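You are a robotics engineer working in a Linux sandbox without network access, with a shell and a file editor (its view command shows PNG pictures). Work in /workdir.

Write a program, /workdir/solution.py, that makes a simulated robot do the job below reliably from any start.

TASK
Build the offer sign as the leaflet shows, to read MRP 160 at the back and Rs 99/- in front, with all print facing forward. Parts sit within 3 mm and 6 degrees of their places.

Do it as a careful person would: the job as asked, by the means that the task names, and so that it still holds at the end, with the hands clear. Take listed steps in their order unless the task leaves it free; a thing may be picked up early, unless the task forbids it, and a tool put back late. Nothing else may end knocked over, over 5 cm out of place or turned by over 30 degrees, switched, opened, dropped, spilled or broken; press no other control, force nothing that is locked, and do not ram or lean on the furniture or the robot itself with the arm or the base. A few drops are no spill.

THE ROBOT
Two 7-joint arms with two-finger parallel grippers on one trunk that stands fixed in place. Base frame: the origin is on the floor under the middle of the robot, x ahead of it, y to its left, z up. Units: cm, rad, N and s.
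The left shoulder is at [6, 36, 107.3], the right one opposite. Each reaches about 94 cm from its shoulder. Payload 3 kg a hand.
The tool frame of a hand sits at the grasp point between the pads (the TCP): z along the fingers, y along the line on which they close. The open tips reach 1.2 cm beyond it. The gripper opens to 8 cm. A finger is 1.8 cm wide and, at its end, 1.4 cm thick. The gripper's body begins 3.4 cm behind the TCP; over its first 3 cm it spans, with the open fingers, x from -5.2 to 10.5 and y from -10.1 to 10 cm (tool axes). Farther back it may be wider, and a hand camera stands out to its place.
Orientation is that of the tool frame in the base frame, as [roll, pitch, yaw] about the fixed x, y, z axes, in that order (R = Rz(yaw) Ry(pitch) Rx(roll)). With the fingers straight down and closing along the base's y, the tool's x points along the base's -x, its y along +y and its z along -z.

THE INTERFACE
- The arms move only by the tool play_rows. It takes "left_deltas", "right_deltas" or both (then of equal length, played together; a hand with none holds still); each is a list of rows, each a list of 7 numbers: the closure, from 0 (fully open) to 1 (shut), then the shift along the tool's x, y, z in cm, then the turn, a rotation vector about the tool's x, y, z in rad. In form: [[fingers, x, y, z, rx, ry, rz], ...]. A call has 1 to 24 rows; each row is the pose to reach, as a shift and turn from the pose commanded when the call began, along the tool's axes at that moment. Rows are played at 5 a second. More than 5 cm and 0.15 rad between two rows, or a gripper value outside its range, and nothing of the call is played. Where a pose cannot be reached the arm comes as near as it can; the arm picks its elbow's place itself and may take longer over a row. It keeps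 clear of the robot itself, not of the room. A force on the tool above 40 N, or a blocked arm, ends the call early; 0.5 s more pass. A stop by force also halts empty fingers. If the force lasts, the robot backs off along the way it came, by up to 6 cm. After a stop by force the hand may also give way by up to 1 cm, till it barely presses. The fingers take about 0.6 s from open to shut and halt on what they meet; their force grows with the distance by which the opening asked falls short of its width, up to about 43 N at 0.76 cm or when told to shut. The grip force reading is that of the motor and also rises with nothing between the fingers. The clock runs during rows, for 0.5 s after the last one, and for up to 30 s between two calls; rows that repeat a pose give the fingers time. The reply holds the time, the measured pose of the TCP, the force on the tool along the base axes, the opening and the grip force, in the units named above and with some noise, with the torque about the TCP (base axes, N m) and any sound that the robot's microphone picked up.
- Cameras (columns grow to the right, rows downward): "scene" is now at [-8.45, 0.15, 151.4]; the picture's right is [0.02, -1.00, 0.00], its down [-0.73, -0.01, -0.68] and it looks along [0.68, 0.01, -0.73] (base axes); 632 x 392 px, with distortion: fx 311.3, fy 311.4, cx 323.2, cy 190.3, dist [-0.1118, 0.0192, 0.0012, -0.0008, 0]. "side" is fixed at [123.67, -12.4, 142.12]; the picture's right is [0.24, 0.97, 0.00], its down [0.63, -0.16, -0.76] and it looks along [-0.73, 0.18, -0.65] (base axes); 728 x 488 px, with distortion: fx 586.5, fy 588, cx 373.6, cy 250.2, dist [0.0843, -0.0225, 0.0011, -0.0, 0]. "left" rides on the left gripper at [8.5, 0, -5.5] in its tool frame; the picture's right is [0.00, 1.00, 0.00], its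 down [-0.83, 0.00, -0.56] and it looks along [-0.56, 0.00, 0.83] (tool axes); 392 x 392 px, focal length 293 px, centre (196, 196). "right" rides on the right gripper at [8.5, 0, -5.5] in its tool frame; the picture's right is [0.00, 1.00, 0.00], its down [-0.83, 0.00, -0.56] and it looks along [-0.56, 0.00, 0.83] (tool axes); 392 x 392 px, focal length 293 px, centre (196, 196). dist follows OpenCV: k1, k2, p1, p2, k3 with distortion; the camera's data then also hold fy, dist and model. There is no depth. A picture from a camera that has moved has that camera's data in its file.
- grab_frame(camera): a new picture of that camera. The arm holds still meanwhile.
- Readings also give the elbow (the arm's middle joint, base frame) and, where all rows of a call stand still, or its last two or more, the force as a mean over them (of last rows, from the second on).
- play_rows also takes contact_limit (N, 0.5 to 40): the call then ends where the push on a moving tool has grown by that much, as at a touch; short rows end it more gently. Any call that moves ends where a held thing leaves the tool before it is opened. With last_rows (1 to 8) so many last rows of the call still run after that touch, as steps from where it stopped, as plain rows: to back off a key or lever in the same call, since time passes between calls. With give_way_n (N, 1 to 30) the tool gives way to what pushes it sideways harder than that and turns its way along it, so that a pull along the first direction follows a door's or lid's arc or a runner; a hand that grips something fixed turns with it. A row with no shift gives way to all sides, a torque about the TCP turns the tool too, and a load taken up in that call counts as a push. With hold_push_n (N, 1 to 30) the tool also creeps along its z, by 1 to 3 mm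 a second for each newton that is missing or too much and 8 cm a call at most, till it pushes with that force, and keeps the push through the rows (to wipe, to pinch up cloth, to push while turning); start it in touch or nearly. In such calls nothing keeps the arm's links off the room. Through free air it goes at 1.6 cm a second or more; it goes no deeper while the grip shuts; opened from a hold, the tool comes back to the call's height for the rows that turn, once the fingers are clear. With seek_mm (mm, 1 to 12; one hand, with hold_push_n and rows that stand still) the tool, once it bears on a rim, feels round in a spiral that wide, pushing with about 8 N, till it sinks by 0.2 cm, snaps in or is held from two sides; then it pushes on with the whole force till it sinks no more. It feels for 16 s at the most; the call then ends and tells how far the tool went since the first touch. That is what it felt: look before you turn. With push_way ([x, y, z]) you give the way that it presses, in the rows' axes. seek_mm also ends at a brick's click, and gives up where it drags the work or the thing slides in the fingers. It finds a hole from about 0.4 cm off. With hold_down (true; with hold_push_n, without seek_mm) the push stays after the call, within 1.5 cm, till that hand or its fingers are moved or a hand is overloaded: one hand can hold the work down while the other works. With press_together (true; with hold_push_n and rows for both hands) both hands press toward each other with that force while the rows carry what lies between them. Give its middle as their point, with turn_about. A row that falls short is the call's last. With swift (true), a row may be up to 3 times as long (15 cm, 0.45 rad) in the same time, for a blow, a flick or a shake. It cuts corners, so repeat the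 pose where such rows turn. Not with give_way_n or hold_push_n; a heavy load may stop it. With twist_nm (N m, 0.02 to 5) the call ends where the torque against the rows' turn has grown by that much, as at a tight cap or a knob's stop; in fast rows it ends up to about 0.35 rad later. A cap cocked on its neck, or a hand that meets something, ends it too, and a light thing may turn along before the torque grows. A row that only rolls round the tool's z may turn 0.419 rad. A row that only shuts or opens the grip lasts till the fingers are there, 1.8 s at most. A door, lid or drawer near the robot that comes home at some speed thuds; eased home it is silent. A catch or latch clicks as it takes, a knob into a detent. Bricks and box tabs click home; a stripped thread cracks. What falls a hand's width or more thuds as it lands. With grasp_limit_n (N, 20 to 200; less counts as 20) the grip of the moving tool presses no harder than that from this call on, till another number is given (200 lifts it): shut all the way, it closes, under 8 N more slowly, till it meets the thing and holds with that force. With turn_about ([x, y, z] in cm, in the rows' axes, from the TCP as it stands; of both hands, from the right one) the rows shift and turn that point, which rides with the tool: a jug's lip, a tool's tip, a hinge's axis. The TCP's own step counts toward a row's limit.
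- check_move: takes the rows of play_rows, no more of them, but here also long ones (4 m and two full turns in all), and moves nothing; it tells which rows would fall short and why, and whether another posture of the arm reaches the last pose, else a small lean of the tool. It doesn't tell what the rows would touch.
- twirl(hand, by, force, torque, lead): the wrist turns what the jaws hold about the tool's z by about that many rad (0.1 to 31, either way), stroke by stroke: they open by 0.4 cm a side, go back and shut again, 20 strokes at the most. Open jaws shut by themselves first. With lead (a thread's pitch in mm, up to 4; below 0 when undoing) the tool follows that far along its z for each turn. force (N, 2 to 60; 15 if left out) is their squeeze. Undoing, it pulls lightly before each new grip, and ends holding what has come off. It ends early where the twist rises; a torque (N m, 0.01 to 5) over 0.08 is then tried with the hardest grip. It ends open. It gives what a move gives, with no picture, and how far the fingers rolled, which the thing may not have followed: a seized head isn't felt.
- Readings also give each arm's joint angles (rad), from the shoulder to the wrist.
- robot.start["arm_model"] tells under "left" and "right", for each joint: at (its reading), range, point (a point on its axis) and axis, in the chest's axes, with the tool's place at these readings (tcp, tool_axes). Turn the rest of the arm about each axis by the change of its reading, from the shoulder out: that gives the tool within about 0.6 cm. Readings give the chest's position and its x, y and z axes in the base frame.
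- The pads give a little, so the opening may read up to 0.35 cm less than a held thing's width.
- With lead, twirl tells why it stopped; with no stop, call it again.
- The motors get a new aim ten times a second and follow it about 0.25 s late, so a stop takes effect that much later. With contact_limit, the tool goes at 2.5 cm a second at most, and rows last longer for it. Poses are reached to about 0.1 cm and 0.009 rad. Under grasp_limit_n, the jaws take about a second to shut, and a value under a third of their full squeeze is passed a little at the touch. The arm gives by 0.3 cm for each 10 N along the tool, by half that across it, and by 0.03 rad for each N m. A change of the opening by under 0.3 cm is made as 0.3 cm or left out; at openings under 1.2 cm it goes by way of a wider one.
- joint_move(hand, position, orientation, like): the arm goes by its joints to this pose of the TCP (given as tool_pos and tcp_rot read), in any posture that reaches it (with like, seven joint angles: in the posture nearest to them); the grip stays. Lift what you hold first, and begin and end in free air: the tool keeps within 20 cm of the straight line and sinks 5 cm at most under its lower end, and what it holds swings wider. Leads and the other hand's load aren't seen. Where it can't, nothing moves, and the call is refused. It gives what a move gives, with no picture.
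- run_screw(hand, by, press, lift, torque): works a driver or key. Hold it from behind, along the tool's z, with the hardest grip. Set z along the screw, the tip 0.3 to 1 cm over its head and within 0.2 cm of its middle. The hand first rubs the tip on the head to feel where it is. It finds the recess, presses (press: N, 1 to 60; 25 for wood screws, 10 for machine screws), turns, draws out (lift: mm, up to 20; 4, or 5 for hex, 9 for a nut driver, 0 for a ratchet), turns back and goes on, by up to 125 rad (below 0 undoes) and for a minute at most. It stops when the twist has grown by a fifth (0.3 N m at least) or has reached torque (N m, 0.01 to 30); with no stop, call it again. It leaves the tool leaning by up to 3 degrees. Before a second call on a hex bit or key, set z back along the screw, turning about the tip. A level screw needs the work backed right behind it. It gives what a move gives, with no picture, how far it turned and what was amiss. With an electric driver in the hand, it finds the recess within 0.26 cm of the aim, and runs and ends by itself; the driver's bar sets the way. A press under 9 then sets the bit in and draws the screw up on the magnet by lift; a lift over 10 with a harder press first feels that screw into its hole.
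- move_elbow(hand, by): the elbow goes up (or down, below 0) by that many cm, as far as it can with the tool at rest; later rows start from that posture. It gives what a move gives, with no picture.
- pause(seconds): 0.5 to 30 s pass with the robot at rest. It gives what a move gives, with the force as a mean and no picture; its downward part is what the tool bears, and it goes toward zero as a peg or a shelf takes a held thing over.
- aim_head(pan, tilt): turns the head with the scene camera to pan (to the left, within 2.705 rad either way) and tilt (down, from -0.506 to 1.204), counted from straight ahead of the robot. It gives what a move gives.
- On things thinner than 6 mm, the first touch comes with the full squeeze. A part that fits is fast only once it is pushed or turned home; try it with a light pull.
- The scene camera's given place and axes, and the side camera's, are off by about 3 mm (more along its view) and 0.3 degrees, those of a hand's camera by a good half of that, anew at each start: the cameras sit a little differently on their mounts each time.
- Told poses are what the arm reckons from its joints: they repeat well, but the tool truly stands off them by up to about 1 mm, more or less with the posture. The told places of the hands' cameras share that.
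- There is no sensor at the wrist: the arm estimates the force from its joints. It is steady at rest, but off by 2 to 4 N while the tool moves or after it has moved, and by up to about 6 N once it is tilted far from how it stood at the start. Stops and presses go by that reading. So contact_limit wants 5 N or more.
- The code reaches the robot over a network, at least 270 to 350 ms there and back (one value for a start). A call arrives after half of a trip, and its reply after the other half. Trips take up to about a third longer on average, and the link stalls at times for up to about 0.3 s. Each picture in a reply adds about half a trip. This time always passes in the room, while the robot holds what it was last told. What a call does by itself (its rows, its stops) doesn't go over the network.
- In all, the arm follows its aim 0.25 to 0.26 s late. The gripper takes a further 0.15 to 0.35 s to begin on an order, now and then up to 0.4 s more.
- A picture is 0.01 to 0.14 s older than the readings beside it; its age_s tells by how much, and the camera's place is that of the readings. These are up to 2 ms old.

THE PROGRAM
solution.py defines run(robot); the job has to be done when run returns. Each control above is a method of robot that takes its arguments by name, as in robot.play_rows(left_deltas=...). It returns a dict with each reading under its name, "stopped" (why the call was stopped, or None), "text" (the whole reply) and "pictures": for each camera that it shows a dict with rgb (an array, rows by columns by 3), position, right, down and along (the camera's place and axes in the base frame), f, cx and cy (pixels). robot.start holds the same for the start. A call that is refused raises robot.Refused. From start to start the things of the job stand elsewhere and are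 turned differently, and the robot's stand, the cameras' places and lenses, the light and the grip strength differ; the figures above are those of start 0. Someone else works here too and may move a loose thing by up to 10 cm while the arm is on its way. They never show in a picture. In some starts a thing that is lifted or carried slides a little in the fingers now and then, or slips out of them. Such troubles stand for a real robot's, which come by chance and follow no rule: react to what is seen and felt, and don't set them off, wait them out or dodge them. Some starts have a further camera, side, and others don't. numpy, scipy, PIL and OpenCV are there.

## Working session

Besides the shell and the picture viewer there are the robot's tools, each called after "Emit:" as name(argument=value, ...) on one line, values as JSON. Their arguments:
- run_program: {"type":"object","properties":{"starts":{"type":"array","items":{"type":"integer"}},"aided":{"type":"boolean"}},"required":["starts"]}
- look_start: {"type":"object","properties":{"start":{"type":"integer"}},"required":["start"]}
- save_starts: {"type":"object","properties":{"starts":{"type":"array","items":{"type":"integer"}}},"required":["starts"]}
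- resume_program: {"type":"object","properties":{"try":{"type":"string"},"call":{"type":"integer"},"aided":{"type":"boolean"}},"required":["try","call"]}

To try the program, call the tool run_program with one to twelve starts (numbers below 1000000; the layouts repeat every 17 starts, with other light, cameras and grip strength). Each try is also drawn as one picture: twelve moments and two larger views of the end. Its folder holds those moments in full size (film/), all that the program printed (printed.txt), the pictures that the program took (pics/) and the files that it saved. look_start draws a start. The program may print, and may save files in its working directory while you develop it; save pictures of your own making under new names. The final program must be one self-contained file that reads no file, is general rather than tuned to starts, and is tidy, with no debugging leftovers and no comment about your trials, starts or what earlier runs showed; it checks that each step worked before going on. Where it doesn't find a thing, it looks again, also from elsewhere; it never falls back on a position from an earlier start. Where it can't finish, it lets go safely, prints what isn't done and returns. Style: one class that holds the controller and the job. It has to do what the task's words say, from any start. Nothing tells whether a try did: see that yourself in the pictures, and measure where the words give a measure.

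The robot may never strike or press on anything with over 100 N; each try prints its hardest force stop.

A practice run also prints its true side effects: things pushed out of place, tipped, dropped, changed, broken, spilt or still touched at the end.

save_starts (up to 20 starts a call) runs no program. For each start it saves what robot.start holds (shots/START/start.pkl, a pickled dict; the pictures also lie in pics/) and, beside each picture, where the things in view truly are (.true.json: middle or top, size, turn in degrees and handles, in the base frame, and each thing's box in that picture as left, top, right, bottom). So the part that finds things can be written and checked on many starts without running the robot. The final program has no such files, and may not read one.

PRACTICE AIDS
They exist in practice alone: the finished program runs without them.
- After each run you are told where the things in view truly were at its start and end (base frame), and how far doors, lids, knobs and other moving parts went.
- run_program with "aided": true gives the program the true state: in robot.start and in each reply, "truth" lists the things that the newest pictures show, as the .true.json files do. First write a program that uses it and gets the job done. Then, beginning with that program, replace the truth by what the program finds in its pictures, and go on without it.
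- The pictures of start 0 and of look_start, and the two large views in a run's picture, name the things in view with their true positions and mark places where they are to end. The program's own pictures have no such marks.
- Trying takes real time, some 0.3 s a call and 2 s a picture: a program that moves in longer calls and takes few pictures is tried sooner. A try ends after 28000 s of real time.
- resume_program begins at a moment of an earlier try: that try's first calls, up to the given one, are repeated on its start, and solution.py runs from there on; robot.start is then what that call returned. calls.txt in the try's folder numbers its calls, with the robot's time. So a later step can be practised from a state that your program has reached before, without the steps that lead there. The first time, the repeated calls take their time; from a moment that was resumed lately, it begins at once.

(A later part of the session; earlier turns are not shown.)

```bash
cd /workdir && cat src/d_arm.py
```

```text
CAMERA_PLACE, CAMERA_DIP = np.array([8.5, 0.0, -5.5]), np.radians(55.8)
CAMERA_AXIS = np.array([-np.cos(CAMERA_DIP), 0.0, np.sin(CAMERA_DIP)])
HAND_BOXES = [span((-2.7, -10.1, -11.5), (2.7, 10.1, -3.4)), span((-5.2, -1.7, -8.3), (-2.7, 1.7, -4.3)),
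              span((7.3, -2.1, -8.5), (10.7, 2.1, -4.8)), span((2.7, -2.1, -10.0), (8.0, 2.1, -6.3)),
              span((-5.5, -9.0, -17.0), (5.5, 9.0, -11.5)), span((-5.0, -5.0, -28.0), (5.0, 5.0, -17.0))]
LINK_RADIUS = 6.5
STANDING = [np.eye(4)]
LYING = [frame(turn=np.pi / 2 * np.array(axis)) for axis in ((0, 1, 0), (0, -1, 0), (1, 0, 0), (-1, 0, 0))]
RESTS = STANDING + LYING + [HALF_TURNS[1]]
PITCHES = {pitch: frame(turn=(0, np.radians(pitch), 0)) for pitch in range(-40, 61, 10)}
# How open pads may stand off a part: by a roll and a yaw in degrees, and by a share of their travel.
SQUARE = [(0, 0, 0)]
SKEWED = [*itertools.product((-20, -10, 0, 10, 20), (-20, 0, 20), [0]),
          *itertools.product([0], (-60, -45, -30, -15, 15, 30, 45, 60), [0]),
          *itertools.product([0], (-45, -30, -15, 0, 15, 30, 45), (-1, -0.5, 0.5, 1))]


def pointing(position, yaw, pitch=0.0):
    """Tool pose with the fingers down, the camera towards yaw, and pitched about the line of closing."""
    return upright(*position, yaw) @ frame(turn=(np.pi, 0, 0)) @ frame(turn=(0, pitch, 0))


def viewing(eye, azimuth, dip):
    """Tool pose that puts the hand's camera at the eye, looking along the azimuth and down by the dip."""
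    pose = pointing((0, 0, 0), azimuth + np.pi, dip - CAMERA_DIP)
    return shifted(pose, eye - pose[:3, :3] @ CAMERA_PLACE)


def forward(model, joints):
    """Tool poses, and each joint's point and axis, for rows of joint angles."""
    turn, shift = np.tile(np.eye(3), (len(joints), 1, 1)), np.tile(model.chest, (len(joints), 1))
    points, axes = [], []
    for point, axis, angles in zip(model.points, model.axes, (joints - model.at).T[:, :, None, None]):
        points.append(turn @ point + shift)
        axes.append(turn @ axis)
        cross = np.cross(np.eye(3), axis)
        turn = turn @ (np.eye(3) + np.sin(angles) * cross + (1 - np.cos(angles)) * (cross @ cross))
        shift = points[-1] - turn @ point
    poses = np.tile(np.eye(4), (len(joints), 1, 1))
    poses[:, :3, :3], poses[:, :3, 3] = turn @ model.tool[:3, :3], turn @ model.tool[:3, 3] + shift
    return poses, np.stack(points, 1), np.stack(axes, 1)


def postures(model, poses, margin=0.18):
    """Joint angles with the elbow up for these tool poses, and their strain: infinite where out of reach."""
    way = poses[:, :3, 3] - model.chest - model.points[0]
    joints = np.tile([0.0, 0.3, 0.0, 2.0, 0.0, 0.9, 0.0], (len(poses), 1))
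    joints[:, 0] = model.axes[0, 2] * np.arctan2(way[:, 1], way[:, 0])
    now, _, axes = forward(model, joints)
    joints[:, 6] = np.arctan2((np.cross(now[:, :3, 0], poses[:, :3, 0]) * axes[:, 6]).sum(1),
                              (now[:, :3, 0] * poses[:, :3, 0]).sum(1))
    free = [0, 1, 3, 4, 5, 6]
    for _ in range(16):
        now, points, axes = forward(model, joints)
        error = np.hstack([(poses - now)[:, :3, 3] / 30, turn_of(poses[:, :3, :3] @ now[:, :3, :3].transpose(0, 2, 1))])
        slopes = np.concatenate([np.cross(axes, now[:, None, :3, 3] - points) / 30, axes], 2)[:, free]
        step = np.linalg.solve(slopes @ slopes.transpose(0, 2, 1) + 1e-3 * np.eye(6), slopes @ error[..., None])[..., 0]
        joints[:, free] += step / np.maximum(1, np.abs(step).max(1, keepdims=True) / 0.4)
        joints[:, 3] = np.maximum(joints[:, 3], 0.52 + margin / 3)
    low, high = model.limits.T
    middle = (low[6] + high[6]) / 2
    joints[:, 6] = (joints[:, 6] - middle + np.pi) % (2 * np.pi) + middle - np.pi
    spare = np.minimum(np.minimum(joints - low, high - joints).min(1), joints[:, 5])
    strain = 4 * np.maximum(0.5 - spare, 0) + 2 * np.maximum(0.9 - joints[:, 3], 0)
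    return joints, np.where((length(error) < 0.003) & (spare > margin), strain, np.inf)


def link_points(model, joints):
    """Middles of the spheres that cover the arm from the elbow to the wrist."""
    points = forward(model, joints)[1]
    return points[:, 3, None] + np.linspace(0, 1, 7)[:, None] * (points[:, 4] - points[:, 3])[:, None]


def point_gaps(points, boxes):
    """Distance from each point to each box, along a new last axis."""
    poses, halves = (np.array(column) for column in zip(*boxes))
    local = np.einsum("...kj,kji->...ki", points[..., None, :] - poses[:, :3, 3], poses[:, :3, :3])
    return length(np.maximum(np.abs(local) - halves, 0))


def swept_gaps(poses, moving, fixed, enough=2.5):
    """For each pose, the least gap between the boxes that it carries and the fixed boxes."""
    carried = poses[:, None] @ np.array([pose for pose, _ in moving])
    halves, (places, sizes) = np.array([half for _, half in moving]), (np.array(column) for column in zip(*fixed))
    row, box, other = np.nonzero(point_gaps(carried[..., :3, 3], fixed) < length(halves)[:, None] + enough)
    gaps = np.full(len(poses), float(enough))
    if len(row):
        np.minimum.at(gaps, row, box_gaps(carried[row, box], halves[box], places[other], sizes[other]))
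    return gaps


def lean_and_yaw(pose):
    """An attitude as the lean of the fingers from straight down, and the yaw before that lean."""
    axis = np.cross(-UP, pose[:3, 2])
    lean = unit(axis) * np.arctan2(length(axis), -pose[2, 2])
    return lean, yaw_of(frame(turn=-lean) @ pose)


def sweep(first, last, yaw_change, step):
    """Poses on the straight line after the first pose, with this change of yaw on the way."""
    (lean, yaw), end_lean = lean_and_yaw(first), lean_and_yaw(last)[0]
    way = last[:3, 3] - first[:3, 3]
    count = int(np.ceil(max(length(way) / step, (abs(yaw_change) + length(end_lean - lean)) / 0.13, 1e-3)))
    return [frame(first[:3, 3] + share * way, lean + share * (end_lean - lean))
            @ pointing((0, 0, 0), yaw + share * yaw_change) for share in np.arange(1, count + 1) / count]


def straight(first, last, step):
    distance, angle = apart(first, last)
    count = int(np.ceil(max(distance / step, angle / 0.13, 1e-3)))
    return [blend(first, last, share) for share in np.arange(1, count + 1) / count]


def grasps_of(part, skews):
    """Ways to hold a part where it rests: the tool's pose in the part's frame and the room between the pads,
    both before they close (approach, room) and once they have squared the part (grasp, width)."""
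    half, axes = part.shape.half, part.pose[:3, :3].T
    if part.kind == "post":
        level = spokes(24) if abs(axes[2, 2]) > 0.8 else unit(np.cross(UP, axes[2])) * np.array([[1], [-1]])
        lines = [(unit(line - (line @ axes[2]) * axes[2]), 1.2, axes[2]) for line in level]
    else:
        lines = [(side * axes[index], 2 * half[index], axes[index - 1]) for index in range(3) for side in (1, -1)
                 if abs(axes[index, 2]) < 0.6 and half[index] < 3.5]
    grasps = []
    for line, width, axis in lines:
        down = min((side * way for way in (axis, np.cross(line, axis)) for side in (1, -1)), key=lambda way: way[2])
        level = np.eye(4)
        level[:3, :3] = axes @ np.column_stack([np.cross(line, down), line, down])
        long, _, tall = np.maximum((np.abs(level[:3, :3]) * half[:, None]).max(0), half.min())
        shifts = (((2.6, 0.0), (0.0, 0.6), (long - 1.5, 3.0), (1.5 - long, 3.0)) if long > 8 else
                  ((0.0, 0.0), (long - 1.0, 0.6), (1.0 - long, 0.6)) if long > 2 else ((0.0, 0.0),))
        depths = (1.5, 0.9, 0.3) if tall > 3 else (0.9, 0.45, 0.0) if tall > 0.8 else (-0.2, -0.45)
        for skew, (shift, price), depth in itertools.product(skews, shifts, depths):
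            roll, yaw = np.radians(skew[:2])
            room = width / np.cos(yaw) + 2.0 * abs(np.tan(yaw)) + 2.4 * abs(roll)
            if room > 6.8 or abs(yaw) > 0.6 and long < 3 * width:
                continue
            aside, square = skew[2] * (7.0 - room) / 2, level @ frame((shift, 0, depth - tall))
            skewed = square @ frame(turn=yaw * UP) @ frame((0, aside, 0), (roll, 0, 0))
            cost = depths[0] - depth + price + 0.4 * width + 10 * abs(roll) + 5 * abs(yaw) + 0.5 * abs(aside)
            grasps += [SimpleNamespace(approach=skewed @ pose, room=round(room + 2 * abs(aside), 2), grasp=square @ pose,
                                       width=width, cost=cost + (pitch / 20) ** 2 + abs(pitch) / 30)
                       for pitch, pose in PITCHES.items()]
    return grasps


def slides_of(part):
    """Ways to slide a lying part with the shut finger tips: their poses, the direction, and whether they bear on it."""
    axes, half, centre = part.pose[:3, :3], part.shape.half, part.pose[:3, 3]
    long = axes[:, np.argmax(half * (np.abs(axes[2]) < 0.5))]
    yaw, top, pitches = np.arctan2(long[1], long[0]), np.abs(axes[2]) @ half, np.radians(range(-40, 41, 10))
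    if part.kind != "post":
        poses = [pointing(centre + top * UP, yaw + turn, pitch) @ frame((0.9 * np.sign(pitch), 0, -1.2))
                 for turn in np.radians(range(0, 360, 15)) for pitch in pitches[1:-1]]
        return [(np.array(poses), way, True) for way in spokes(16, 8 * yaw / np.pi)
                if (np.abs(way @ axes) / half).max() * top < 1.8]
    ways, turns = spokes(4, 2 * yaw / np.pi), (-np.pi / 2, np.pi / 2)
    poses = [pointing(centre, yaw + turn, pitch) @ frame((aside, along, -1.8)) for turn in turns
             for pitch in pitches[1:-1] for aside in (0, -0.5, 0.5) for along in (0, -2.5, 2.5, -4, 4)]
    slides = [(np.array(poses), way, True) for way in ways[::2]]
    for way, turn in zip(ways[3::-2], turns):
        poses = [pointing(centre - 0.8 * way - 0.15 * UP + along * long, yaw + side * turn, -side * pitch)
                 @ frame((-0.9 * side, 0, -1.2)) for side in (1, -1) for pitch in pitches[4:] for along in (0, -1.2, 1.2)]
        slides.append((np.array(poses), way, False))
    return slides


def way_back(part, tool):
    """The steepest direction in which open fingers can leave a part."""
    line = tool[:3, 1] if part.kind == "post" else part.pose[:3, np.argmax(np.abs(tool[:3, 1] @ part.pose[:3, :3]))]
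    return unit(UP - line[2] * line)


def between_pads(part, pose):
    """A part's pose in the tool frame once the pads have squared it, and its width between them."""
    line = pose[1, :3]
    if part.kind == "post":
        normal, width = unit(line * (1, 1, 0)), 1.2
    else:
        index = np.argmax(np.abs(line))
        normal, width = np.eye(3)[index] * np.sign(line[index]), 2 * part.shape.half[index]
    axis = np.cross(pose[:3, :3] @ normal, (0, 1, 0))
    square = frame(turn=unit(axis) * np.arcsin(length(axis))) @ pose
    square[1, 3] = 0
    return square, width


def rest_of(pose):
    """The attitude of resting on the face that is lowest in this pose."""
    index = np.argmax(np.abs(pose[2, :3]))
    return min(RESTS, key=lambda rest: -rest[2, index] * pose[2, index])
```

```bash
cd /workdir && sed -n 1,260p src/e_job.py
```

```text
LINES = ((("MRP", "red"), ("1", "white"), ("6", "white"), ("0", "white")),
         (("Rs", "green"), ("9", "yellow"), ("9", "yellow"), ("/-", "yellow")))
PARKS = {"left": pointing((61, 35, 124), np.pi / 2), "right": pointing((34, -40, 112), np.pi)}
# Places of a hand's camera that together cover the work area from all sides: x, y, z and azimuth in degrees.
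VIEWS = {"right": ((28, -6, 110, 0), (52, -10, 110, 0), (74, -22, 110, 90), (84, -8, 110, 180), (56, -14, 110, 180),
                   (38, -24, 110, 90)),
         "left": ((40, 20, 112, -90), (58, 14, 112, 180), (88, 14, 112, 180), (76, 24, 112, -90), (62, 12, 112, 0))}
LEFT_LIMIT = span((-50, 49, 0), (150, 80, 200))
OFFSETS = [(0, 0, 0), (-2, 2, -3), (2, -2, -3), (-2, -2, 2), (2, 2, -5)] * 3
HOVER, SHUT = 6.0, 0.3


def leaflet_steps():
    """The places on the base in the leaflet's order, each with the depth to which its part goes in."""
    steps = [("block", colour, label, (x, y, top + 1.1), 1.2)
             for (y, top), line in zip(ROWS, LINES) for x, (label, colour) in zip(COLUMNS, line)]
    steps += [("post", "grey", "post", (x, HOLE_Y, 4.65), 3.0) for x in HOLES_X]
    steps += [("header", "green", "BLEACH", (0, HOLE_Y, 10.7), 1.8)]
    return [slot_of(*step) for step in steps]


def slot_of(kind, colour, label, place, depth, owner=None):
    return SimpleNamespace(kind=kind, colour=colour, label=label, pose=frame(place), depth=depth, owner=owner, part=None)


def holes_of(holder):
    return [slot_of("post", "grey", "post", (0, y, 3.85), 2.4, holder) for y in (-2.4, 2.4)] if holder else []


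def home_of(slot):
    return slot.owner.pose @ slot.pose


def name_of(item):
    return f"{item.colour} block {item.label or ''}".strip() if item.kind == "block" else item.kind


def cheapest(moves):
    return min(filter(None, moves), key=lambda move: move.cost, default=None)


def over_goal(move):
    """Where a part is brought before it is lowered."""
    return shifted(move.goal, ((move.slot.depth if move.slot else 0.0) + 2.2) * UP)


def lean_cost(poses):
    return (np.arccos(np.clip(-poses[..., 2, 2], -1, 1)) / 0.35) ** 2


class SignBuilder:
    """Finds the parts with the hands' cameras and builds the sign. Any setback raises RuntimeError."""

    def __init__(self, robot):
        self.robot, self.state = robot, robot.start
        self.models = {hand: self.arm_model(hand) for hand in HANDS}
        self.mounts = {hand: np.eye(4) for hand in HANDS}
        self.closure = {hand: 0.0 for hand in HANDS}
        self.aims = {hand: self.tool(hand) for hand in HANDS}
        self.hand, self.held = None, None
        self.table = self.base = self.leaflet = self.holder = self.overview = None
        self.inside = self.bare = self.ceiling = None
        self.parts, self.slots, self.failed, self.stands, self.shifted = [], leaflet_steps(), [], {}, set()
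        self.stock = Counter((slot.kind, slot.colour, slot.label) for slot in self.slots)

    # Readings and the model of the arms

    def arm_model(self, hand):
        data = self.state["arm_model"][hand]
        axes = Rotation.from_matrix(np.array(data["tool_axes"]).T).as_rotvec()
        return SimpleNamespace(chest=np.array(self.state["chest position"]), points=np.array(data["point"]),
                               axes=unit(np.array(data["axis"])), at=np.array(data["at"]),
                               limits=np.array(data["range"]), tool=frame(data["tcp"], axes))

    def tool(self, hand):
        turn = Rotation.from_euler("xyz", self.state[hand + "_tcp_rot"]).as_rotvec()
        return frame(self.state[hand + "_tool_pos"], turn)

    def opening(self, hand):
        return self.state[hand + "_opening"]

    def things(self):
        return [item for item in (self.base, self.leaflet, self.holder) if item] + self.parts

    def boxes_but(self, *left_out):
        return boxes_of(item for item in self.things() if not any(item is other for other in left_out))

    def room(self, hand):
        """What is in a hand's way besides the things: the table, the wall and the parked arm."""
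        other = HANDS[1 - HANDS.index(hand)]
        model = self.models[other]
        if not hasattr(model, "parked"):
            links = link_points(model, postures(model, PARKS[other][None])[0])[0]
            model.parked = ([(PARKS[other] @ pose, half + 1.5) for pose, half in HAND_BOXES + finger_boxes(8.0)]
                            + [(frame(link), np.full(3, LINK_RADIUS + 1.5)) for link in links])
        return [LEFT_LIMIT, *model.parked] + ([self.table_box()] if self.table else [])

    def table_box(self):
        return span((10, -80, self.table - 20), (150, 80, self.table))

    def reach_cost(self, hand, poses, fixed, margin):
        """Strain of the arm at each pose; infinite where it cannot get there with its links clear."""
        joints, strain = postures(self.models[hand], poses, margin)
        links = link_points(self.models[hand], joints)
        clear = point_gaps(links, fixed).min((1, 2)) > LINK_RADIUS + 3 * margin
        swing = links[:, 0, 1] + 18 * np.abs(np.sin(joints[:, 1]))
        return joints, np.where(clear, strain + 0.3 * np.maximum(swing - 43, 0), np.inf)

    def pose_cost(self, hand, poses, opening, boxes, least, rise=HOVER):
        """Cost of standing at each pose after coming straight down; infinite where the hand has no room."""
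        fixed = boxes + self.room(hand)
        gaps = np.minimum(swept_gaps(poses, finger_boxes(opening), fixed), swept_gaps(poses, HAND_BOXES, fixed) - 0.1)
        costs, roomy = np.full(len(poses), np.inf), gaps > least
        if roomy.any():
            above = poses[roomy]
            above[:, 2, 3] += rise
            strain = self.reach_cost(hand, np.concatenate([poses[roomy], above]), fixed, 0.18)[1]
            costs[roomy] = strain.reshape(2, -1).max(0) + 2 * np.maximum(0.8 - gaps[roomy], 0)
        return costs

    # Moving

    def play(self, hand, poses, **options):
        """Go through the poses; returns whether the arm was stopped on the way."""
        while poses:
            origin, rows = inverse(self.aims[hand]), []
            for pose in poses[:24]:
                turn = turn_of(origin @ pose)
                if rows and length(turn) > 2.0:
                    break
                rows.append([self.closure[hand], *(origin @ pose)[:3, 3].tolist(), *turn.tolist()])
            aim, poses = poses[len(rows) - 1], poses[len(rows):]
            self.state = self.robot.play_rows(**{hand + "_deltas": rows}, **options)
            trace("play", hand, len(rows), options, self.state)
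            here, stopped = self.tool(hand), self.state["stopped"]
            distance, angle = apart(aim, here)
            self.aims[hand] = here if stopped or distance > 0.25 or angle > 0.02 else blend(aim, here, 0.25)
            if self.held and ("left the tool" in str(stopped) or self.opening(hand) < self.held.width - 0.9):
                self.held = None
                raise RuntimeError("the part slipped out of the fingers")
            if stopped:
                return True
        return False

    def follow(self, hand, poses, **options):
        """Go through the poses in free air."""
        if self.play(hand, poses, **options):
            raise RuntimeError(f"the {hand} arm was stopped: {self.state['stopped']}")
        distance, angle = apart(self.tool(hand), poses[-1])
        if distance > 1.0 or angle > 0.06:
            raise RuntimeError(f"the {hand} arm fell short of its aim")

    def line(self, hand, goal, step=3.0, **options):
        self.follow(hand, straight(self.aims[hand], goal, step), **options)

    def rise(self, hand, height, step=1.0):
        if height > 0:
            self.line(hand, shifted(self.aims[hand], height * UP), step)

    def touch(self, hand, goal, step, force):
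        """Go towards the goal till the hand meets something; returns how far above the goal it ended."""
        self.play(hand, straight(self.aims[hand], goal, step), contact_limit=force)
        return self.tool(hand)[2, 3] - goal[2, 3]

    def set_opening(self, hand, opening):
        self.closure[hand] = float(np.clip(1 - opening / 8, 0, 1))
        self.play(hand, [self.aims[hand]] * 3)

    def narrow(self, hand, opening):
        """Close the fingers slowly, so that they shove a part along and do not flick it."""
        rows = [[1 - step / 8, 0, 0, 0, 0, 0, 0] for step in np.arange(self.opening(hand) - 0.35, opening, -0.35).tolist()]
        if rows:
            self.state = self.robot.play_rows(**{hand + "_deltas": rows})

    def routes(self, start, goal, step):
        """Ways to the goal, the low and short ones first: (straight up, across, straight down)."""
        change = (lean_and_yaw(goal)[1] - lean_and_yaw(start)[1] + np.pi) % (2 * np.pi) - np.pi
        lowest = min(start[2, 3], goal[2, 3])
        for detour, rise in itertools.product((False, True), (0, 2, 4, 6, 9, 12, 16, 21, 27)):
            first, last = (shifted(pose, max(lowest + rise - pose[2, 3], 0) * UP) for pose in (start, goal))
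            for turn in (change, change - np.sign(change) * 2 * np.pi):
                across = sweep(first, last, turn, step)
                if detour:
                    middle = pointing((55, 0, across[len(across) // 2][2, 3]), lean_and_yaw(first)[1] + turn / 2)
                    across = sweep(first, middle, turn / 2, step) + sweep(middle, last, turn / 2, step)
                yield [straight(start, first, step), across, straight(last, goal, step)]

    def route(self, hand, start, goal, opening, held=None):
        """The first way to the goal that the arm can take with room to spare, or None."""
        moving, fixed = HAND_BOXES + finger_boxes(opening), self.boxes_but(held and held.part) + self.room(hand)
        if held:
            sagged = shifted(held.pose, -0.8 * start[2, :3])
            moving = moving + boxes_of(altered(held.part, pose=pose) for pose in (held.pose, sagged))
        ends = swept_gaps(np.array([start, goal]), moving, fixed)
        for up, across, down in self.routes(start, goal, 3.0 if held else 4.5):
            level = [up[-1], *across]
            level += [blend(one, two, share) for one, two in zip(level, across) for share in (1 / 3, 2 / 3)]
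            if (swept_gaps(np.array(level), moving, fixed).min() < (1.1 if held else 1.5)
                    or swept_gaps(np.array(up), moving, fixed).min() < min(ends[0] - 0.15, 0.3)
                    or swept_gaps(np.array(down), moving, fixed).min() < min(ends[1] - 0.15, 0.3)):
                continue
            poses = up + across + down
            joints, strain = self.reach_cost(hand, np.array([start, *poses]), fixed, 0.0)
            if np.isfinite(strain[len(up) + 2:]).all() and np.abs(np.diff(joints, axis=0)).max() < 0.7:
                return [pose for pose, before in zip(poses, [start] + poses) if max(apart(pose, before)) > 1e-6] or [goal]
        return None

    def way_to(self, hand, goal, opening):
        """The route of a hand from where it stands, or will stand once it is its turn."""
        start = self.aims[hand] if hand == self.hand else PARKS[hand]
        return self.route(hand, start, goal, max(opening, self.opening(hand)), self.held)

    def travel(self, hand, goal, opening=None):
        """Bring a hand to a pose, clear of everything, with the other arm parked."""
        if self.hand not in (None, hand):
            self.travel(self.hand, PARKS[self.hand])
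        self.hand = hand
        self.unwind(hand)
        poses = self.way_to(hand, goal, opening or 0.0)
        if poses is None:
            raise RuntimeError(f"no clear way for the {hand} arm")
        if opening:
            self.closure[hand] = float(1 - opening / 8)
        for part in np.array_split(np.array(poses), len(poses) // 11 + 1):
            self.raise_elbow(hand)
            self.follow(hand, list(part))

    def raise_elbow(self, hand):
        """The elbow drifts sideways as the hand turns; bring it back up, where the plans assume it."""
        joints = self.state[hand + "_joint angles"]
        if abs(joints[2] * np.sin(joints[1])) > 0.2:
            self.state = self.robot.move_elbow(hand=hand, by=10)
            trace("play", hand, 0, "elbow", self.state)

    def unwind(self, hand):
        """Bring an empty arm that has wound itself into another posture back to the one that the plans assume."""
        joints, model, here = np.array(self.state[hand + "_joint angles"]), self.models[hand], self.tool(hand)
        if self.held or np.abs(joints - postures(model, here[None])[0]).max() < 1.2:
            return
        self.rise(hand, (self.table or 80) + 32 - here[2, 3], 4.5)
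        goal = shifted(PARKS[hand], self.tool(hand)[:3, 3] - PARKS[hand][:3, 3])
        self.state = self.robot.joint_move(hand=hand, position=goal[:3, 3].tolist(),
                                           orientation=Rotation.from_matrix(goal[:3, :3]).as_euler("xyz").tolist(),
                                           like=postures(model, goal[None])[0][0].tolist())
        self.aims[hand] = self.tool(hand)
        trace("joint_move", hand, 0, {}, self.state)

    def park_both(self):
        for hand in HANDS:
            self.rise(hand, 112 - self.tool(hand)[2, 3], 4.5)
            here = self.aims[hand]
            turn = (lean_and_yaw(PARKS[hand])[1] - lean_and_yaw(here)[1] + np.pi) % (2 * np.pi) - np.pi
            self.follow(hand, sweep(here, PARKS[hand], turn, 4.5))

    # Looking

    def look(self, camera):
        reply = self.robot.grab_frame(camera=camera)
```

```bash
cd /workdir && sed -n 260,500p src/e_job.py
```

```text
        reply = self.robot.grab_frame(camera=camera)
        data = reply["pictures"][camera]
        if camera not in HANDS:
            return keep(picture_of(data, camera), reply, self)
        fingers = [(self.tool(camera) @ pose, half) for pose, half in finger_boxes(self.opening(camera))]
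        picture = picture_of(data, camera, fingers)
        picture.pose = picture.pose @ self.mounts[camera]
        return keep(picture, reply, self)

    def look_around(self, offset):
        """Pictures of the work area from all sides, from places shifted by the offset."""
        pictures = []
        for hand in sorted(VIEWS, key=lambda side: side != (self.hand or "right")):
            for *eye, azimuth in VIEWS[hand]:
                goal = viewing(np.add(eye, offset), np.radians(azimuth), np.radians(65))
                if self.view_from(hand, goal):
                    pictures.append(self.look(hand))
        return pictures

    def view_from(self, hand, goal, opening=8.0):
        """Go to a place to look from, if there is a way to it."""
        if self.way_to(hand, goal, opening) is None:
            return False
        self.travel(hand, goal, opening)
        return True

    def survey(self, offset):
        """Look at the work area from all sides: check what is known, and search for what is missing."""
        if self.overview is None:
            self.park_both()
            self.state = self.robot.aim_head(pan=0.12, tilt=0.85)
            self.overview = self.look("scene")
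        pictures = self.look_around(offset)
        if self.ceiling is None:
            self.find_all(pictures)
        else:
            self.locate_base(pictures)
            self.map_table(pictures)
            self.check_parts(pictures)
            self.find_missing(pictures)
        for part in self.parts:
            for picture in pictures:
                self.read(part, picture)
        self.read_closely()
        self.take_stock()
        trace("survey", self)

    def find_all(self, pictures):
        """Find the table and all that stands on it, and fit the cameras' mounts to that."""
        self.table, self.base, self.holder, self.parts = table_height(pictures), None, None, []
        self.locate_base(pictures)
        self.refine_cameras([self.base], pictures)
        self.map_table(pictures)
        for kind, colour in sorted(LABELS, key=lambda sort: sort[0] != "header"):
            self.parts += find_parts(pictures, kind, colour, STANDING, [self.table], beside_wood(self.bare), self.things())
        self.locate_holder(pictures)
        self.parts += find_in(pictures, "post", "grey", holes_of(self.holder), self.things())
        fixed = [item for item in self.things() if item is not self.leaflet]
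        self.refine_cameras(fixed, pictures, self.feel_table())
        self.ceiling = fall_map(self.inside, self.bare, fixed)

    def map_table(self, pictures):
        self.inside, self.bare = table_maps(pictures + [self.overview], self.table)
        self.leaflet = find_leaflet(pictures + [self.overview], self.table, self.inside, self.bare) or self.leaflet

    def feel_table(self):
        """How far the table lies above where it seems, by a light touch: sight alone leaves a few mm open."""
        hand, boxes = self.hand, self.boxes_but()
        goals = [pointing((*goal[:2, 3], self.table + 0.4), yaw_of(goal))
                 for goal in self.free_goals(thing("block", self.base.pose), np.eye(4), boxes)]
        costs = self.pose_cost(hand, np.array([shifted(goal, 2.0 * UP) for goal in goals]), 2.0, boxes, 1.0) if goals else []
        for index in np.argsort(costs, kind="stable")[:40:8]:
            goal = goals[index]
            if (np.isfinite(costs[index]) and swept_gaps(goal[None], HAND_BOXES, boxes)[0] > 0.3
                    and self.view_from(hand, shifted(goal, 2.0 * UP), 2.0)):
                rise = self.touch(hand, goal, 0.15, 7) - 0.8
                met = self.state["stopped"]
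                trace("felt", rise, str(met)[:20], self.state[hand + "_wrist_force"])
                self.rise(hand, HOVER, 3.0)
                return rise if met and abs(rise) < 0.75 else None
        return None

    def refine_cameras(self, things, pictures, rise=None):
        corrections, rise = calibrate(things, pictures, rise)
        self.mounts = {hand: self.mounts[hand] @ corrections[hand] for hand in HANDS}
        self.table += rise

    def move_base(self, pose):
        """Note where the base stands now, and with it all that sits in it."""
        self.base.pose = upright(*pose[:2, 3], self.table + 2.9, yaw_of(pose))
        for slot in self.slots:
            slot.owner = self.base
            if slot.part:
                slot.part.pose = home_of(slot)

    def locate_base(self, pictures):
        seated = boxes_of(slot.part for slot in self.slots if slot.part)
        if not self.base or align(self.base, pictures, seated, (0.2, 0.2, 0.05, 0.001, 0.001, 0.02)) < 0.6:
            base = find_base(pictures, self.table)
            if base is None:
                raise RuntimeError("the base is not to be seen")
            self.table = self.table if self.base else base.pose[2, 3] - 2.9
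            self.base = base
        self.move_base(self.base.pose)

    def locate_holder(self, pictures):
        if self.holder and self.stays(self.holder, pictures):
            return
        others = [item for item in self.things() if item is not self.holder]
        tops = find_parts(pictures, "post", "grey", STANDING, [self.table + 0.6], self.bare > 0, others)
        self.holder = find_holder(pictures, tops[:4], self.table, boxes_of(others)) or self.holder

    def stays(self, item, pictures):
        """Whether the pictures show a thing about where it was; if so, its pose is fitted to them."""
        seen, others = altered(item), self.boxes_but(item)
        quality = align(seen, pictures, others, leeway(item))
        trace("confirm", seen, quality, item.pose)
        if quality < 0.7 or item.colour and not coloured(seen, pictures, others):
            return False
        item.pose = seen.pose
        return True

    def check_parts(self, pictures):
        """Forget the parts that are no longer where they were."""
        kept = [part for part in self.loose() if self.stays(part, pictures)]
        for slot in self.slots:
            if slot.part and not self.sits(slot, slot.part, pictures, self.base.pose):
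                slot.part = None
        self.parts = kept + [slot.part for slot in self.slots if slot.part]
        self.locate_holder(pictures)

    def find_missing(self, pictures):
        """Search for the parts that are not accounted for, wherever they may have been put or come to rest."""
        missing = self.stock - Counter((part.kind, part.colour, part.label) for part in self.parts)
        floors = [self.table + 2.9 + top for top in (-2.9, *(top for _, top in ROWS))]
        ceiling = np.maximum(self.ceiling, fall_map(self.inside, 0 * self.bare, [self.base]))
        for (kind, colour), count in Counter(sort[:2] for sort in sorted(missing.elements(), key=str)[::-1]).items():
            places = [slot for slot in self.slots + holes_of(self.holder) if slot.kind == kind and not slot.part]
            for find, *where in ((find_in, places), (find_flat, floors, ceiling), (find_tumbled, floors, ceiling)):
                found = find(pictures, kind, colour, *where, self.things())[:count] if count else []
                self.parts, count = self.parts + found, count - len(found)

    def take_stock(self):
        """Note which parts there are, which are in their places and where the others stand."""
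        self.stock |= Counter((part.kind, part.colour, part.label) for part in self.parts if part.label)
        for part in self.loose():
            for slot in self.slots:
                distance, angle = apart(part.pose, home_of(slot))
                if not slot.part and part.label == slot.label and distance < 0.35 and angle < 0.08:
                    slot.part = part
        for item in self.spares():
            if item.pose[2, 2] > 0.99 and name_of(item) not in self.shifted:
                self.stands[name_of(item)] = item.pose
        if not all(slot.part for slot in self.slots if slot.kind == "post"):
            self.slots[-1].part = None

    def read(self, part, picture):
        """Add what a picture shows of a part's print. Once that is sure, name the part and turn its frame to it."""
        if part.label:
            return
        fits, clarity = print_evidence(part, picture, self.boxes_but(part))
        worth = np.minimum(clarity / 6, 1)[:, None] ** 2
        part.evidence = part.evidence + worth * (-np.log(1 - np.clip(fits, 0, 0.97) ** 2) - 0.3)
        second, best = np.sort(part.evidence.ravel())[-2:]
        if best > (0.7 if part.kind == "block" else 0.25) and best - second > 0.25:
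            turn, index = np.unravel_index(part.evidence.argmax(), part.evidence.shape)
            part.pose, part.label = part.pose @ HALF_TURNS[turn], LABELS[part.kind, part.colour][index]

    def loose(self):
        return [part for part in self.parts if not any(slot.part is part for slot in self.slots)]

    def spares(self):
        """The movable things that are no part of the sign."""
        return [item for item in (self.holder, *self.parts) if item and self.is_spare(item)]

    def read_closely(self):
        """Look at unread parts from nearby."""
        eyes = []
        for _ in range(24):
            unread = [part for part in self.parts if not part.label and sum(owner is part for owner, _ in eyes) < 4]
            views = [(*view, part) for part in unread
                     for view in self.reading_views(part, [eye for owner, eye in eyes if owner is part])]
            for _, hand, goal, part in sorted(views, key=lambda view: -view[0])[:12]:
                if self.view_from(hand, goal):
                    break
            else:
                return
            eyes.append((part, carry(goal, CAMERA_PLACE)))
            picture = self.look(hand)
            for other in unread:
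                seen = altered(other)
                if align(seen, [picture], self.boxes_but(other), leeway(other)) > 0.5:
                    other.pose = seen.pose
                    self.read(other, picture)

    def reading_views(self, part, used):
        """Good places to see the face that may bear the print, as (merit, hand, tool pose)."""
        half, others, views = part.shape.half, self.boxes_but(part), []
        for turn, index in ((HALF_TURNS[0], [0, 2]), (HALF_TURNS[3], [1, 3])):
            pose, hope = part.pose @ turn, np.clip(part.evidence[index].max(), -0.6, 0.1)
            face = carry(pose, [(x * half[0], -half[1], z * half[2]) for x in (-0.6, 0.6) for z in (-0.35, 0.2, 0.75)])
            for azimuth, rise, distance in itertools.product(np.radians(np.arange(0, 360, 20)),
                                                             np.radians((35, 45, 55, 65, 75)), (14, 18, 23)):
                way = np.array([-np.cos(azimuth) * np.cos(rise), -np.sin(azimuth) * np.cos(rise), np.sin(rise)])
                eye, frontal = face.mean(0) + distance * way, -way @ pose[:3, 1]
                if frontal < 0.25 or any(length(eye - other) < 6 for other in used):
                    continue
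                shown = 1 - hidden(eye, face, others, 0.2).mean()
                merit = min(293 * frontal / distance, 10) * shown ** 3 * np.exp(4 * hope) - distance / 100
                views += [(merit, viewing(eye, azimuth, rise + tip)) for tip in (0.2, -0.1) if merit > 1]
        result = []
        for hand in HANDS if views else ():
            costs = self.pose_cost(hand, np.array([pose for _, pose in views]), 8.0, self.boxes_but(), 1.6)
            ranked = [(merit - cost - 3 * (hand != self.hand) - 0.03 * apart(pose, self.tool(hand))[0], hand, pose)
                      for (merit, pose), cost in zip(views, costs) if np.isfinite(cost)]
            result += sorted(ranked, key=lambda view: -view[0])[:3]
        return result

    def sits(self, slot, part, pictures, owner):
        """Whether the pictures show the part home in its place, given the pose of the thing that has the place."""
        seen = altered(part, pose=owner @ slot.pose)
        turn = 0.001 if part.kind == "post" else 0.015
        quality = align(seen, pictures, self.boxes_but(part), (0.08, 0.08, 0.4, 0.015, 0.015, turn))
        if len(pictures) > 2 and (quality < 0.65 or not coloured(seen, pictures, self.boxes_but(part))):
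            return False
        distance, angle = apart(seen.pose, owner @ slot.pose)
        trace("sits", seen, quality, owner @ slot.pose)
        return quality > 0.45 and distance < 0.35 and angle < 0.08
```

```bash
cd /workdir && cat src/f_plan.py
```

```text
    # Planning

    def holds(self, part, boxes, skews=SQUARE):
        """The grasps that have room, cheapest first."""
        grasps, own, result = grasps_of(part, skews), boxes_of([part]), []
        for room in {grasp.room for grasp in grasps}:
            some = [grasp for grasp in grasps if grasp.room == room]
            poses = part.pose @ np.array([grasp.approach for grasp in some])
            swung = poses @ np.linalg.inv([grasp.grasp for grasp in some])
            fits = ((swept_gaps(poses, HAND_BOXES, own) > 0.3) & (swept_gaps(poses, finger_boxes(room + 1.0), own) > 0.1)
                    & (swept_gaps(swung, part.shape.boxes, boxes) > min(gap_between(own, boxes), 0) - 0.2))
            some, poses = list(itertools.compress(some, fits)), poses[fits]
            for hand in HANDS if some else ():
                costs = self.pose_cost(hand, poses, room + 0.5, boxes, 0.1) + 0.4 * (hand != self.hand)
                for other, pose in self.failed:
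                    costs += 2 * (other == hand) * (length((poses - pose)[:, :3].reshape(-1, 12)) < 0.8)
                result += [altered(grasp, part=part, hand=hand, slot=None, cost=grasp.cost + cost)
                           for grasp, cost in zip(some, costs) if np.isfinite(cost)]
        return sorted(result, key=lambda hold: hold.cost)

    def pair(self, holds, goals, boxes, least, count, shorts=(0.0,)):
        """Moves that set a held part down at one of the goals, or short of it, cheapest first."""
        moves = []
        for hand, width in {(hold.hand, hold.width) for hold in holds} if goals else ():
            some = [hold for hold in holds if (hold.hand, hold.width) == (hand, width)]
            poses = goals[0] @ np.array([hold.grasp for hold in some])
            costs = np.array([hold.cost for hold in some]) + lean_cost(poses)
            costs += 10 * np.maximum(poses[:, 2, :3] @ CAMERA_AXIS + 0.4, 0)
            gaps = swept_gaps(poses, HAND_BOXES + finger_boxes(width), [self.table_box()]) + max(shorts)
            costs[(gaps < 0.3) | (np.abs(poses[:, 2, 1]) > 0.4)] = np.inf
            options = [(some[index], costs[index] + short, goal, short) for index in np.argsort(costs)[:count]
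                       if np.isfinite(costs[index]) for goal in goals for short in shorts]
            if not options:
                continue
            poses = np.array([shifted(goal, short * UP) @ hold.grasp for hold, _, goal, short in options])
            extra = self.pose_cost(hand, poses, width + 0.45, boxes, least)
            moves += [altered(hold, cost=cost + more, goal=goal)
                      for (hold, cost, goal, _), more in zip(options, extra) if np.isfinite(more)]
        return sorted(moves, key=lambda move: move.cost)

    def seatings(self, holds, slot, boxes):
        """Moves of a part straight into its place, cheapest first."""
        home = home_of(slot)
        if slot.kind == "post":
            goals = [home @ frame(turn=yaw * UP) for yaw in np.radians(np.arange(0, 360, 15))]
            moves = [move for turn in HALF_TURNS[:2]
                     for move in self.pair(holds, [goal @ turn for goal in goals], boxes, 0.1, 12, (0.0, 1.2))]
        else:
            moves = self.pair(holds, [home], boxes, 0.0, 40, (0.0, 0.3, 0.6) if slot.kind == "block" else (0.0,))
        return sorted((altered(move, slot=slot) for move in moves), key=lambda move: move.cost)

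    def workable(self, move):
        """Whether the arm finds its way to the part, and with the part to the goal."""
        start = self.aims[move.hand] if self.held else move.part.pose @ move.approach
        if not self.held and not self.way_to(move.hand, shifted(start, HOVER * UP), move.room + 0.5):
            return False
        held = SimpleNamespace(part=move.part, pose=inverse(move.grasp))
        return bool(self.route(move.hand, start, over_goal(move) @ move.grasp, move.width, held))

    def first_workable(self, moves):
        return next(filter(self.workable, moves[:4] + moves[4::len(moves) // 8 + 1]), None)

    def free_goals(self, part, rest, boxes):
        """Poses in this attitude on the bare table with room all round, near the part and the base."""
        half = np.abs(rest[:3, :3]) @ part.shape.half
        spots = np.array(list(itertools.product(np.arange(30, 85, 3.0), np.arange(-24, 34, 3.0),
                                                [self.table + half[2]])))
        spots = spots[(map_value(self.bare, spots) > 2.5) & (map_value(self.inside, spots) > 4.0)]
        room = np.minimum(point_gaps(spots, boxes).min(1), map_value(self.inside, spots))
        costs = (0.03 * length(spots - part.pose[:3, 3]) + 0.03 * length(spots - self.base.pose[:3, 3])
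                 + 0.5 * np.maximum(7 - room, 0))
        footprint, goals = np.array(list(itertools.product((-1, -0.5, 0, 0.5, 1), (-1, 1), [0]))) * half, []
        for spot in spots[np.argsort(costs)]:
            poses = np.array([upright(*spot, yaw) for yaw in yaw_of(self.base.pose) + np.radians(np.arange(0, 360, 30))])
            gaps = swept_gaps(poses @ rest, part.shape.boxes, boxes, 3.0)
            goals += [pose @ rest for pose, gap in zip(poses, gaps)
                      if gap > 2.8 and map_value(self.bare, carry(pose, footprint)).min() > 1.2]
            if len(goals) > 300:
                break
        return goals

    def set_downs(self, holds, rests, boxes, later=()):
        """Moves to free spots on the table in one of these attitudes, cheapest first."""
        moves = []
        for rest in rests if holds else ():
            goals, height = self.free_goals(holds[0].part, rest, boxes + list(later)), np.abs(rest[2, :3]) @ holds[0].part.shape.half
            moves += self.pair(holds, goals, boxes, 0.3, 8, (0.0, 0.5) if height < 2 else (0.0,))
        return sorted(moves, key=lambda move: move.cost)

    def staging(self, holds, rests, later, onward):
        """A move to a free spot among the later boxes from which one of the onward moves can be made, or None."""
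        best, tried = None, []
        for move in self.set_downs(holds, rests, self.boxes_but(holds[0].part), later) if holds else ():
            if len(tried) >= 24 or (best and move.cost + 1.0 > best.cost):
                break
            if sum(apart(move.goal, goal)[1] < 0.1 for goal in tried) >= 2 or any(goal is move.goal for goal in tried):
                continue
            tried.append(move.goal)
            for second in onward(self.holds(altered(move.part, pose=move.goal), later), later)[:1]:
                whole = altered(move, cost=move.cost + second.cost + 2)
                if cheapest([best, whole]) is whole and self.workable(whole):
                    best = whole
        return best

    def best_move(self, holds, slot):
        """The best move with one of these grasps of a part: into its place, or to a spot on the way there."""
        if not holds:
            return None
        boxes = self.boxes_but(holds[0].part)
        direct = self.first_workable(self.seatings(holds, slot, boxes))
        if slot.kind == "post" or direct and direct.cost < 9:
            return direct
        return cheapest([direct, self.staging(holds, STANDING, boxes, lambda some, later: self.seatings(some, slot, later))])

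    def uprights(self, holds, boxes):
        """Moves that leave a part upright: a post in the holder, any other on the table."""
        if not holds or holds[0].part.kind != "post":
            return self.set_downs(holds, STANDING, boxes)
        holes = [hole for hole in holes_of(self.holder)
                 if point_gaps(home_of(hole)[:3, 3], boxes).min() > 0.5]
        return sorted((move for hole in holes for move in self.seatings(holds, hole, boxes)), key=lambda move: move.cost)

    def aside(self, holds):
        """A move that sets a part down in the open: upright, else such that it can be set upright next, else lying."""
        if not holds:
            return None
        part = holds[0].part
        boxes, lying = self.boxes_but(part), LYING[:2] if part.kind == "post" else LYING
        return (self.first_workable(self.uprights(holds, boxes))
                or cheapest(self.staging(holds, [rest], boxes, self.uprights) for rest in lying)
                or self.first_workable(self.set_downs(holds, lying, boxes))
                or self.first_workable(self.set_downs(holds, RESTS[-1:] * (part.kind != "post"), boxes)))

    def slides(self, part):
        """Moves that slide a lying part along with the finger tips, cheapest first."""
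        boxes, moves = self.boxes_but(part), []
        least = min(gap_between(boxes_of([part]), boxes), 0.0) - 0.25
        for (poses, way, bearing), hand in itertools.product(slides_of(part), HANDS):
            costs = self.pose_cost(hand, poses, SHUT, boxes, 0.1)
            for distance in np.arange(1.5, 20, 1.5):
                goal = shifted(part.pose, distance * way)
                costs = np.maximum(costs, self.pose_cost(hand, frame(distance * way) @ poses, SHUT, boxes, 0.1))
                best, corners = np.argmin(costs + lean_cost(poses)), carry(goal, CORNERS * part.shape.half)
                if (np.isinf(costs[best]) or swept_gaps(goal[None], part.shape.boxes, boxes)[0] < least
                        or map_value(self.inside, corners).min() < 3 or not map_value(self.ceiling, corners).all()):
                    break
                moves.append(SimpleNamespace(part=part, hand=hand, approach=inverse(part.pose) @ poses[best],
                                             grasp=None, bearing=bearing, goal=goal, slot=None,
                                             cost=costs[best] + lean_cost(poses[best]) + 0.3 * distance))
        return sorted(moves, key=lambda move: move.cost)

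    def sliding_out(self, part):
        """A slide that brings a shut-in part to where it can be taken with room to spare, or None."""
        roomy = [(pose, half + (0.5, 0.5, 0.0)) for pose, half in self.boxes_but(part)]
        moves = self.slides(part) if np.abs(part.pose[2, :3]).max() > 0.995 else []
        for skews, move in itertools.product((SQUARE, SKEWED), moves[::len(moves) // 30 + 1]):
            holds = self.holds(altered(part, pose=move.goal), roomy, skews)
            if (len(holds) > 3 and self.way_to(move.hand, shifted(part.pose @ move.approach, HOVER * UP), SHUT)
                    and any(self.way_to(hold.hand, shifted(move.goal @ hold.approach, HOVER * UP), hold.room + 0.5)
                            for hold in holds[:4])):
                return move
        return None

    def making_room(self, part):
        """A move that takes a neighbour out of a shut-in part's way, the sign's own parts first; or None."""
        own, around = boxes_of([part]), [(part.pose, part.shape.half + 9.0)]
        near = [other for other in self.loose() if other is not part and other.kind != "post"]
        if self.holder and gap_between(boxes_of([self.holder]), boxes_of(self.parts)) > -0.3:
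            near.append(self.holder)
        for other in sorted(near, key=lambda other: gap_between(boxes_of([other]), own) + 10 * self.is_spare(other)):
            if gap_between(boxes_of([other]), own) < (5 if self.is_spare(other) else 8):
                boxes = self.boxes_but(other)
                move = self.first_workable(self.set_downs(self.holds(other, boxes), STANDING, boxes, around))
                if move:
                    return move
        return None

    def is_spare(self, item):
        return not any(slot.label == item.label for slot in self.slots)

    def next_move(self, slot):
        """The next move towards filling this place; parts that lie on the base go first."""
        strays = [part for part in self.loose() if part.pose[2, 3] > self.table + 2.6
                  and gap_between(boxes_of([part]), boxes_of([self.base])) < 0.3]
        parts = (strays or [part for part in self.loose() if part.label == slot.label]
                 or [part for part in self.loose() if not part.label and part.colour == slot.colour])
        if not parts:
            raise RuntimeError(f"the {name_of(slot)} is not to be seen")
        for skews in (SQUARE, SKEWED):
            holds = [self.holds(part, self.boxes_but(part), skews) for part in parts]
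            move = (cheapest(self.best_move(some, slot) for some, part in zip(holds, parts) if part.label == slot.label)
                    or cheapest(self.aside(some) for some, part in zip(holds, parts) if not self.stands_free(part)))
            if move:
                return move
        move = cheapest(map(self.sliding_out, parts)) or cheapest(map(self.making_room, parts))
        if move is None:
            raise RuntimeError(f"no way to take hold of the {name_of(parts[0])}")
        return move

    def stands_free(self, part):
        """Whether a part is read and stands upright where it was laid out, so that setting it aside gains nothing."""
        return bool(part.label) and part.pose[2, 2] > 0.99 and part.pose[2, 3] < self.table + part.shape.half[2] + 1

    def boxes_at(self, slot, part):
        """What will stand around when this part's turn comes."""
        things, gone = [], [part]
        for earlier in self.slots[:[other is slot for other in self.slots].index(True)]:
            fitting = [other for other in self.loose() if other.label == earlier.label
                       and not any(other is one for one in gone)]
            if not earlier.part:
                gone += fitting[:1]
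                things.append(thing(earlier.kind, home_of(earlier)))
        return self.boxes_but(*gone) + boxes_of(things)

    def early_move(self):
        """A move for a part that the growing sign would shut in, or None."""
        for slot in [slot for slot in self.slots if not slot.part and slot.kind != "post"][1:]:
            for part in [part for part in self.loose() if part.label == slot.label and self.stands_free(part)]:
                later = self.boxes_at(slot, part)
                holds = self.holds(part, later)
                if not holds or holds[0].cost > 7:
                    move = self.staging(self.holds(part, self.boxes_but(part)), STANDING, later,
                                        lambda some, boxes: self.seatings(some, slot, boxes))
                    if move and (not holds or move.cost < holds[0].cost + 6):
                        return move
        return None
```

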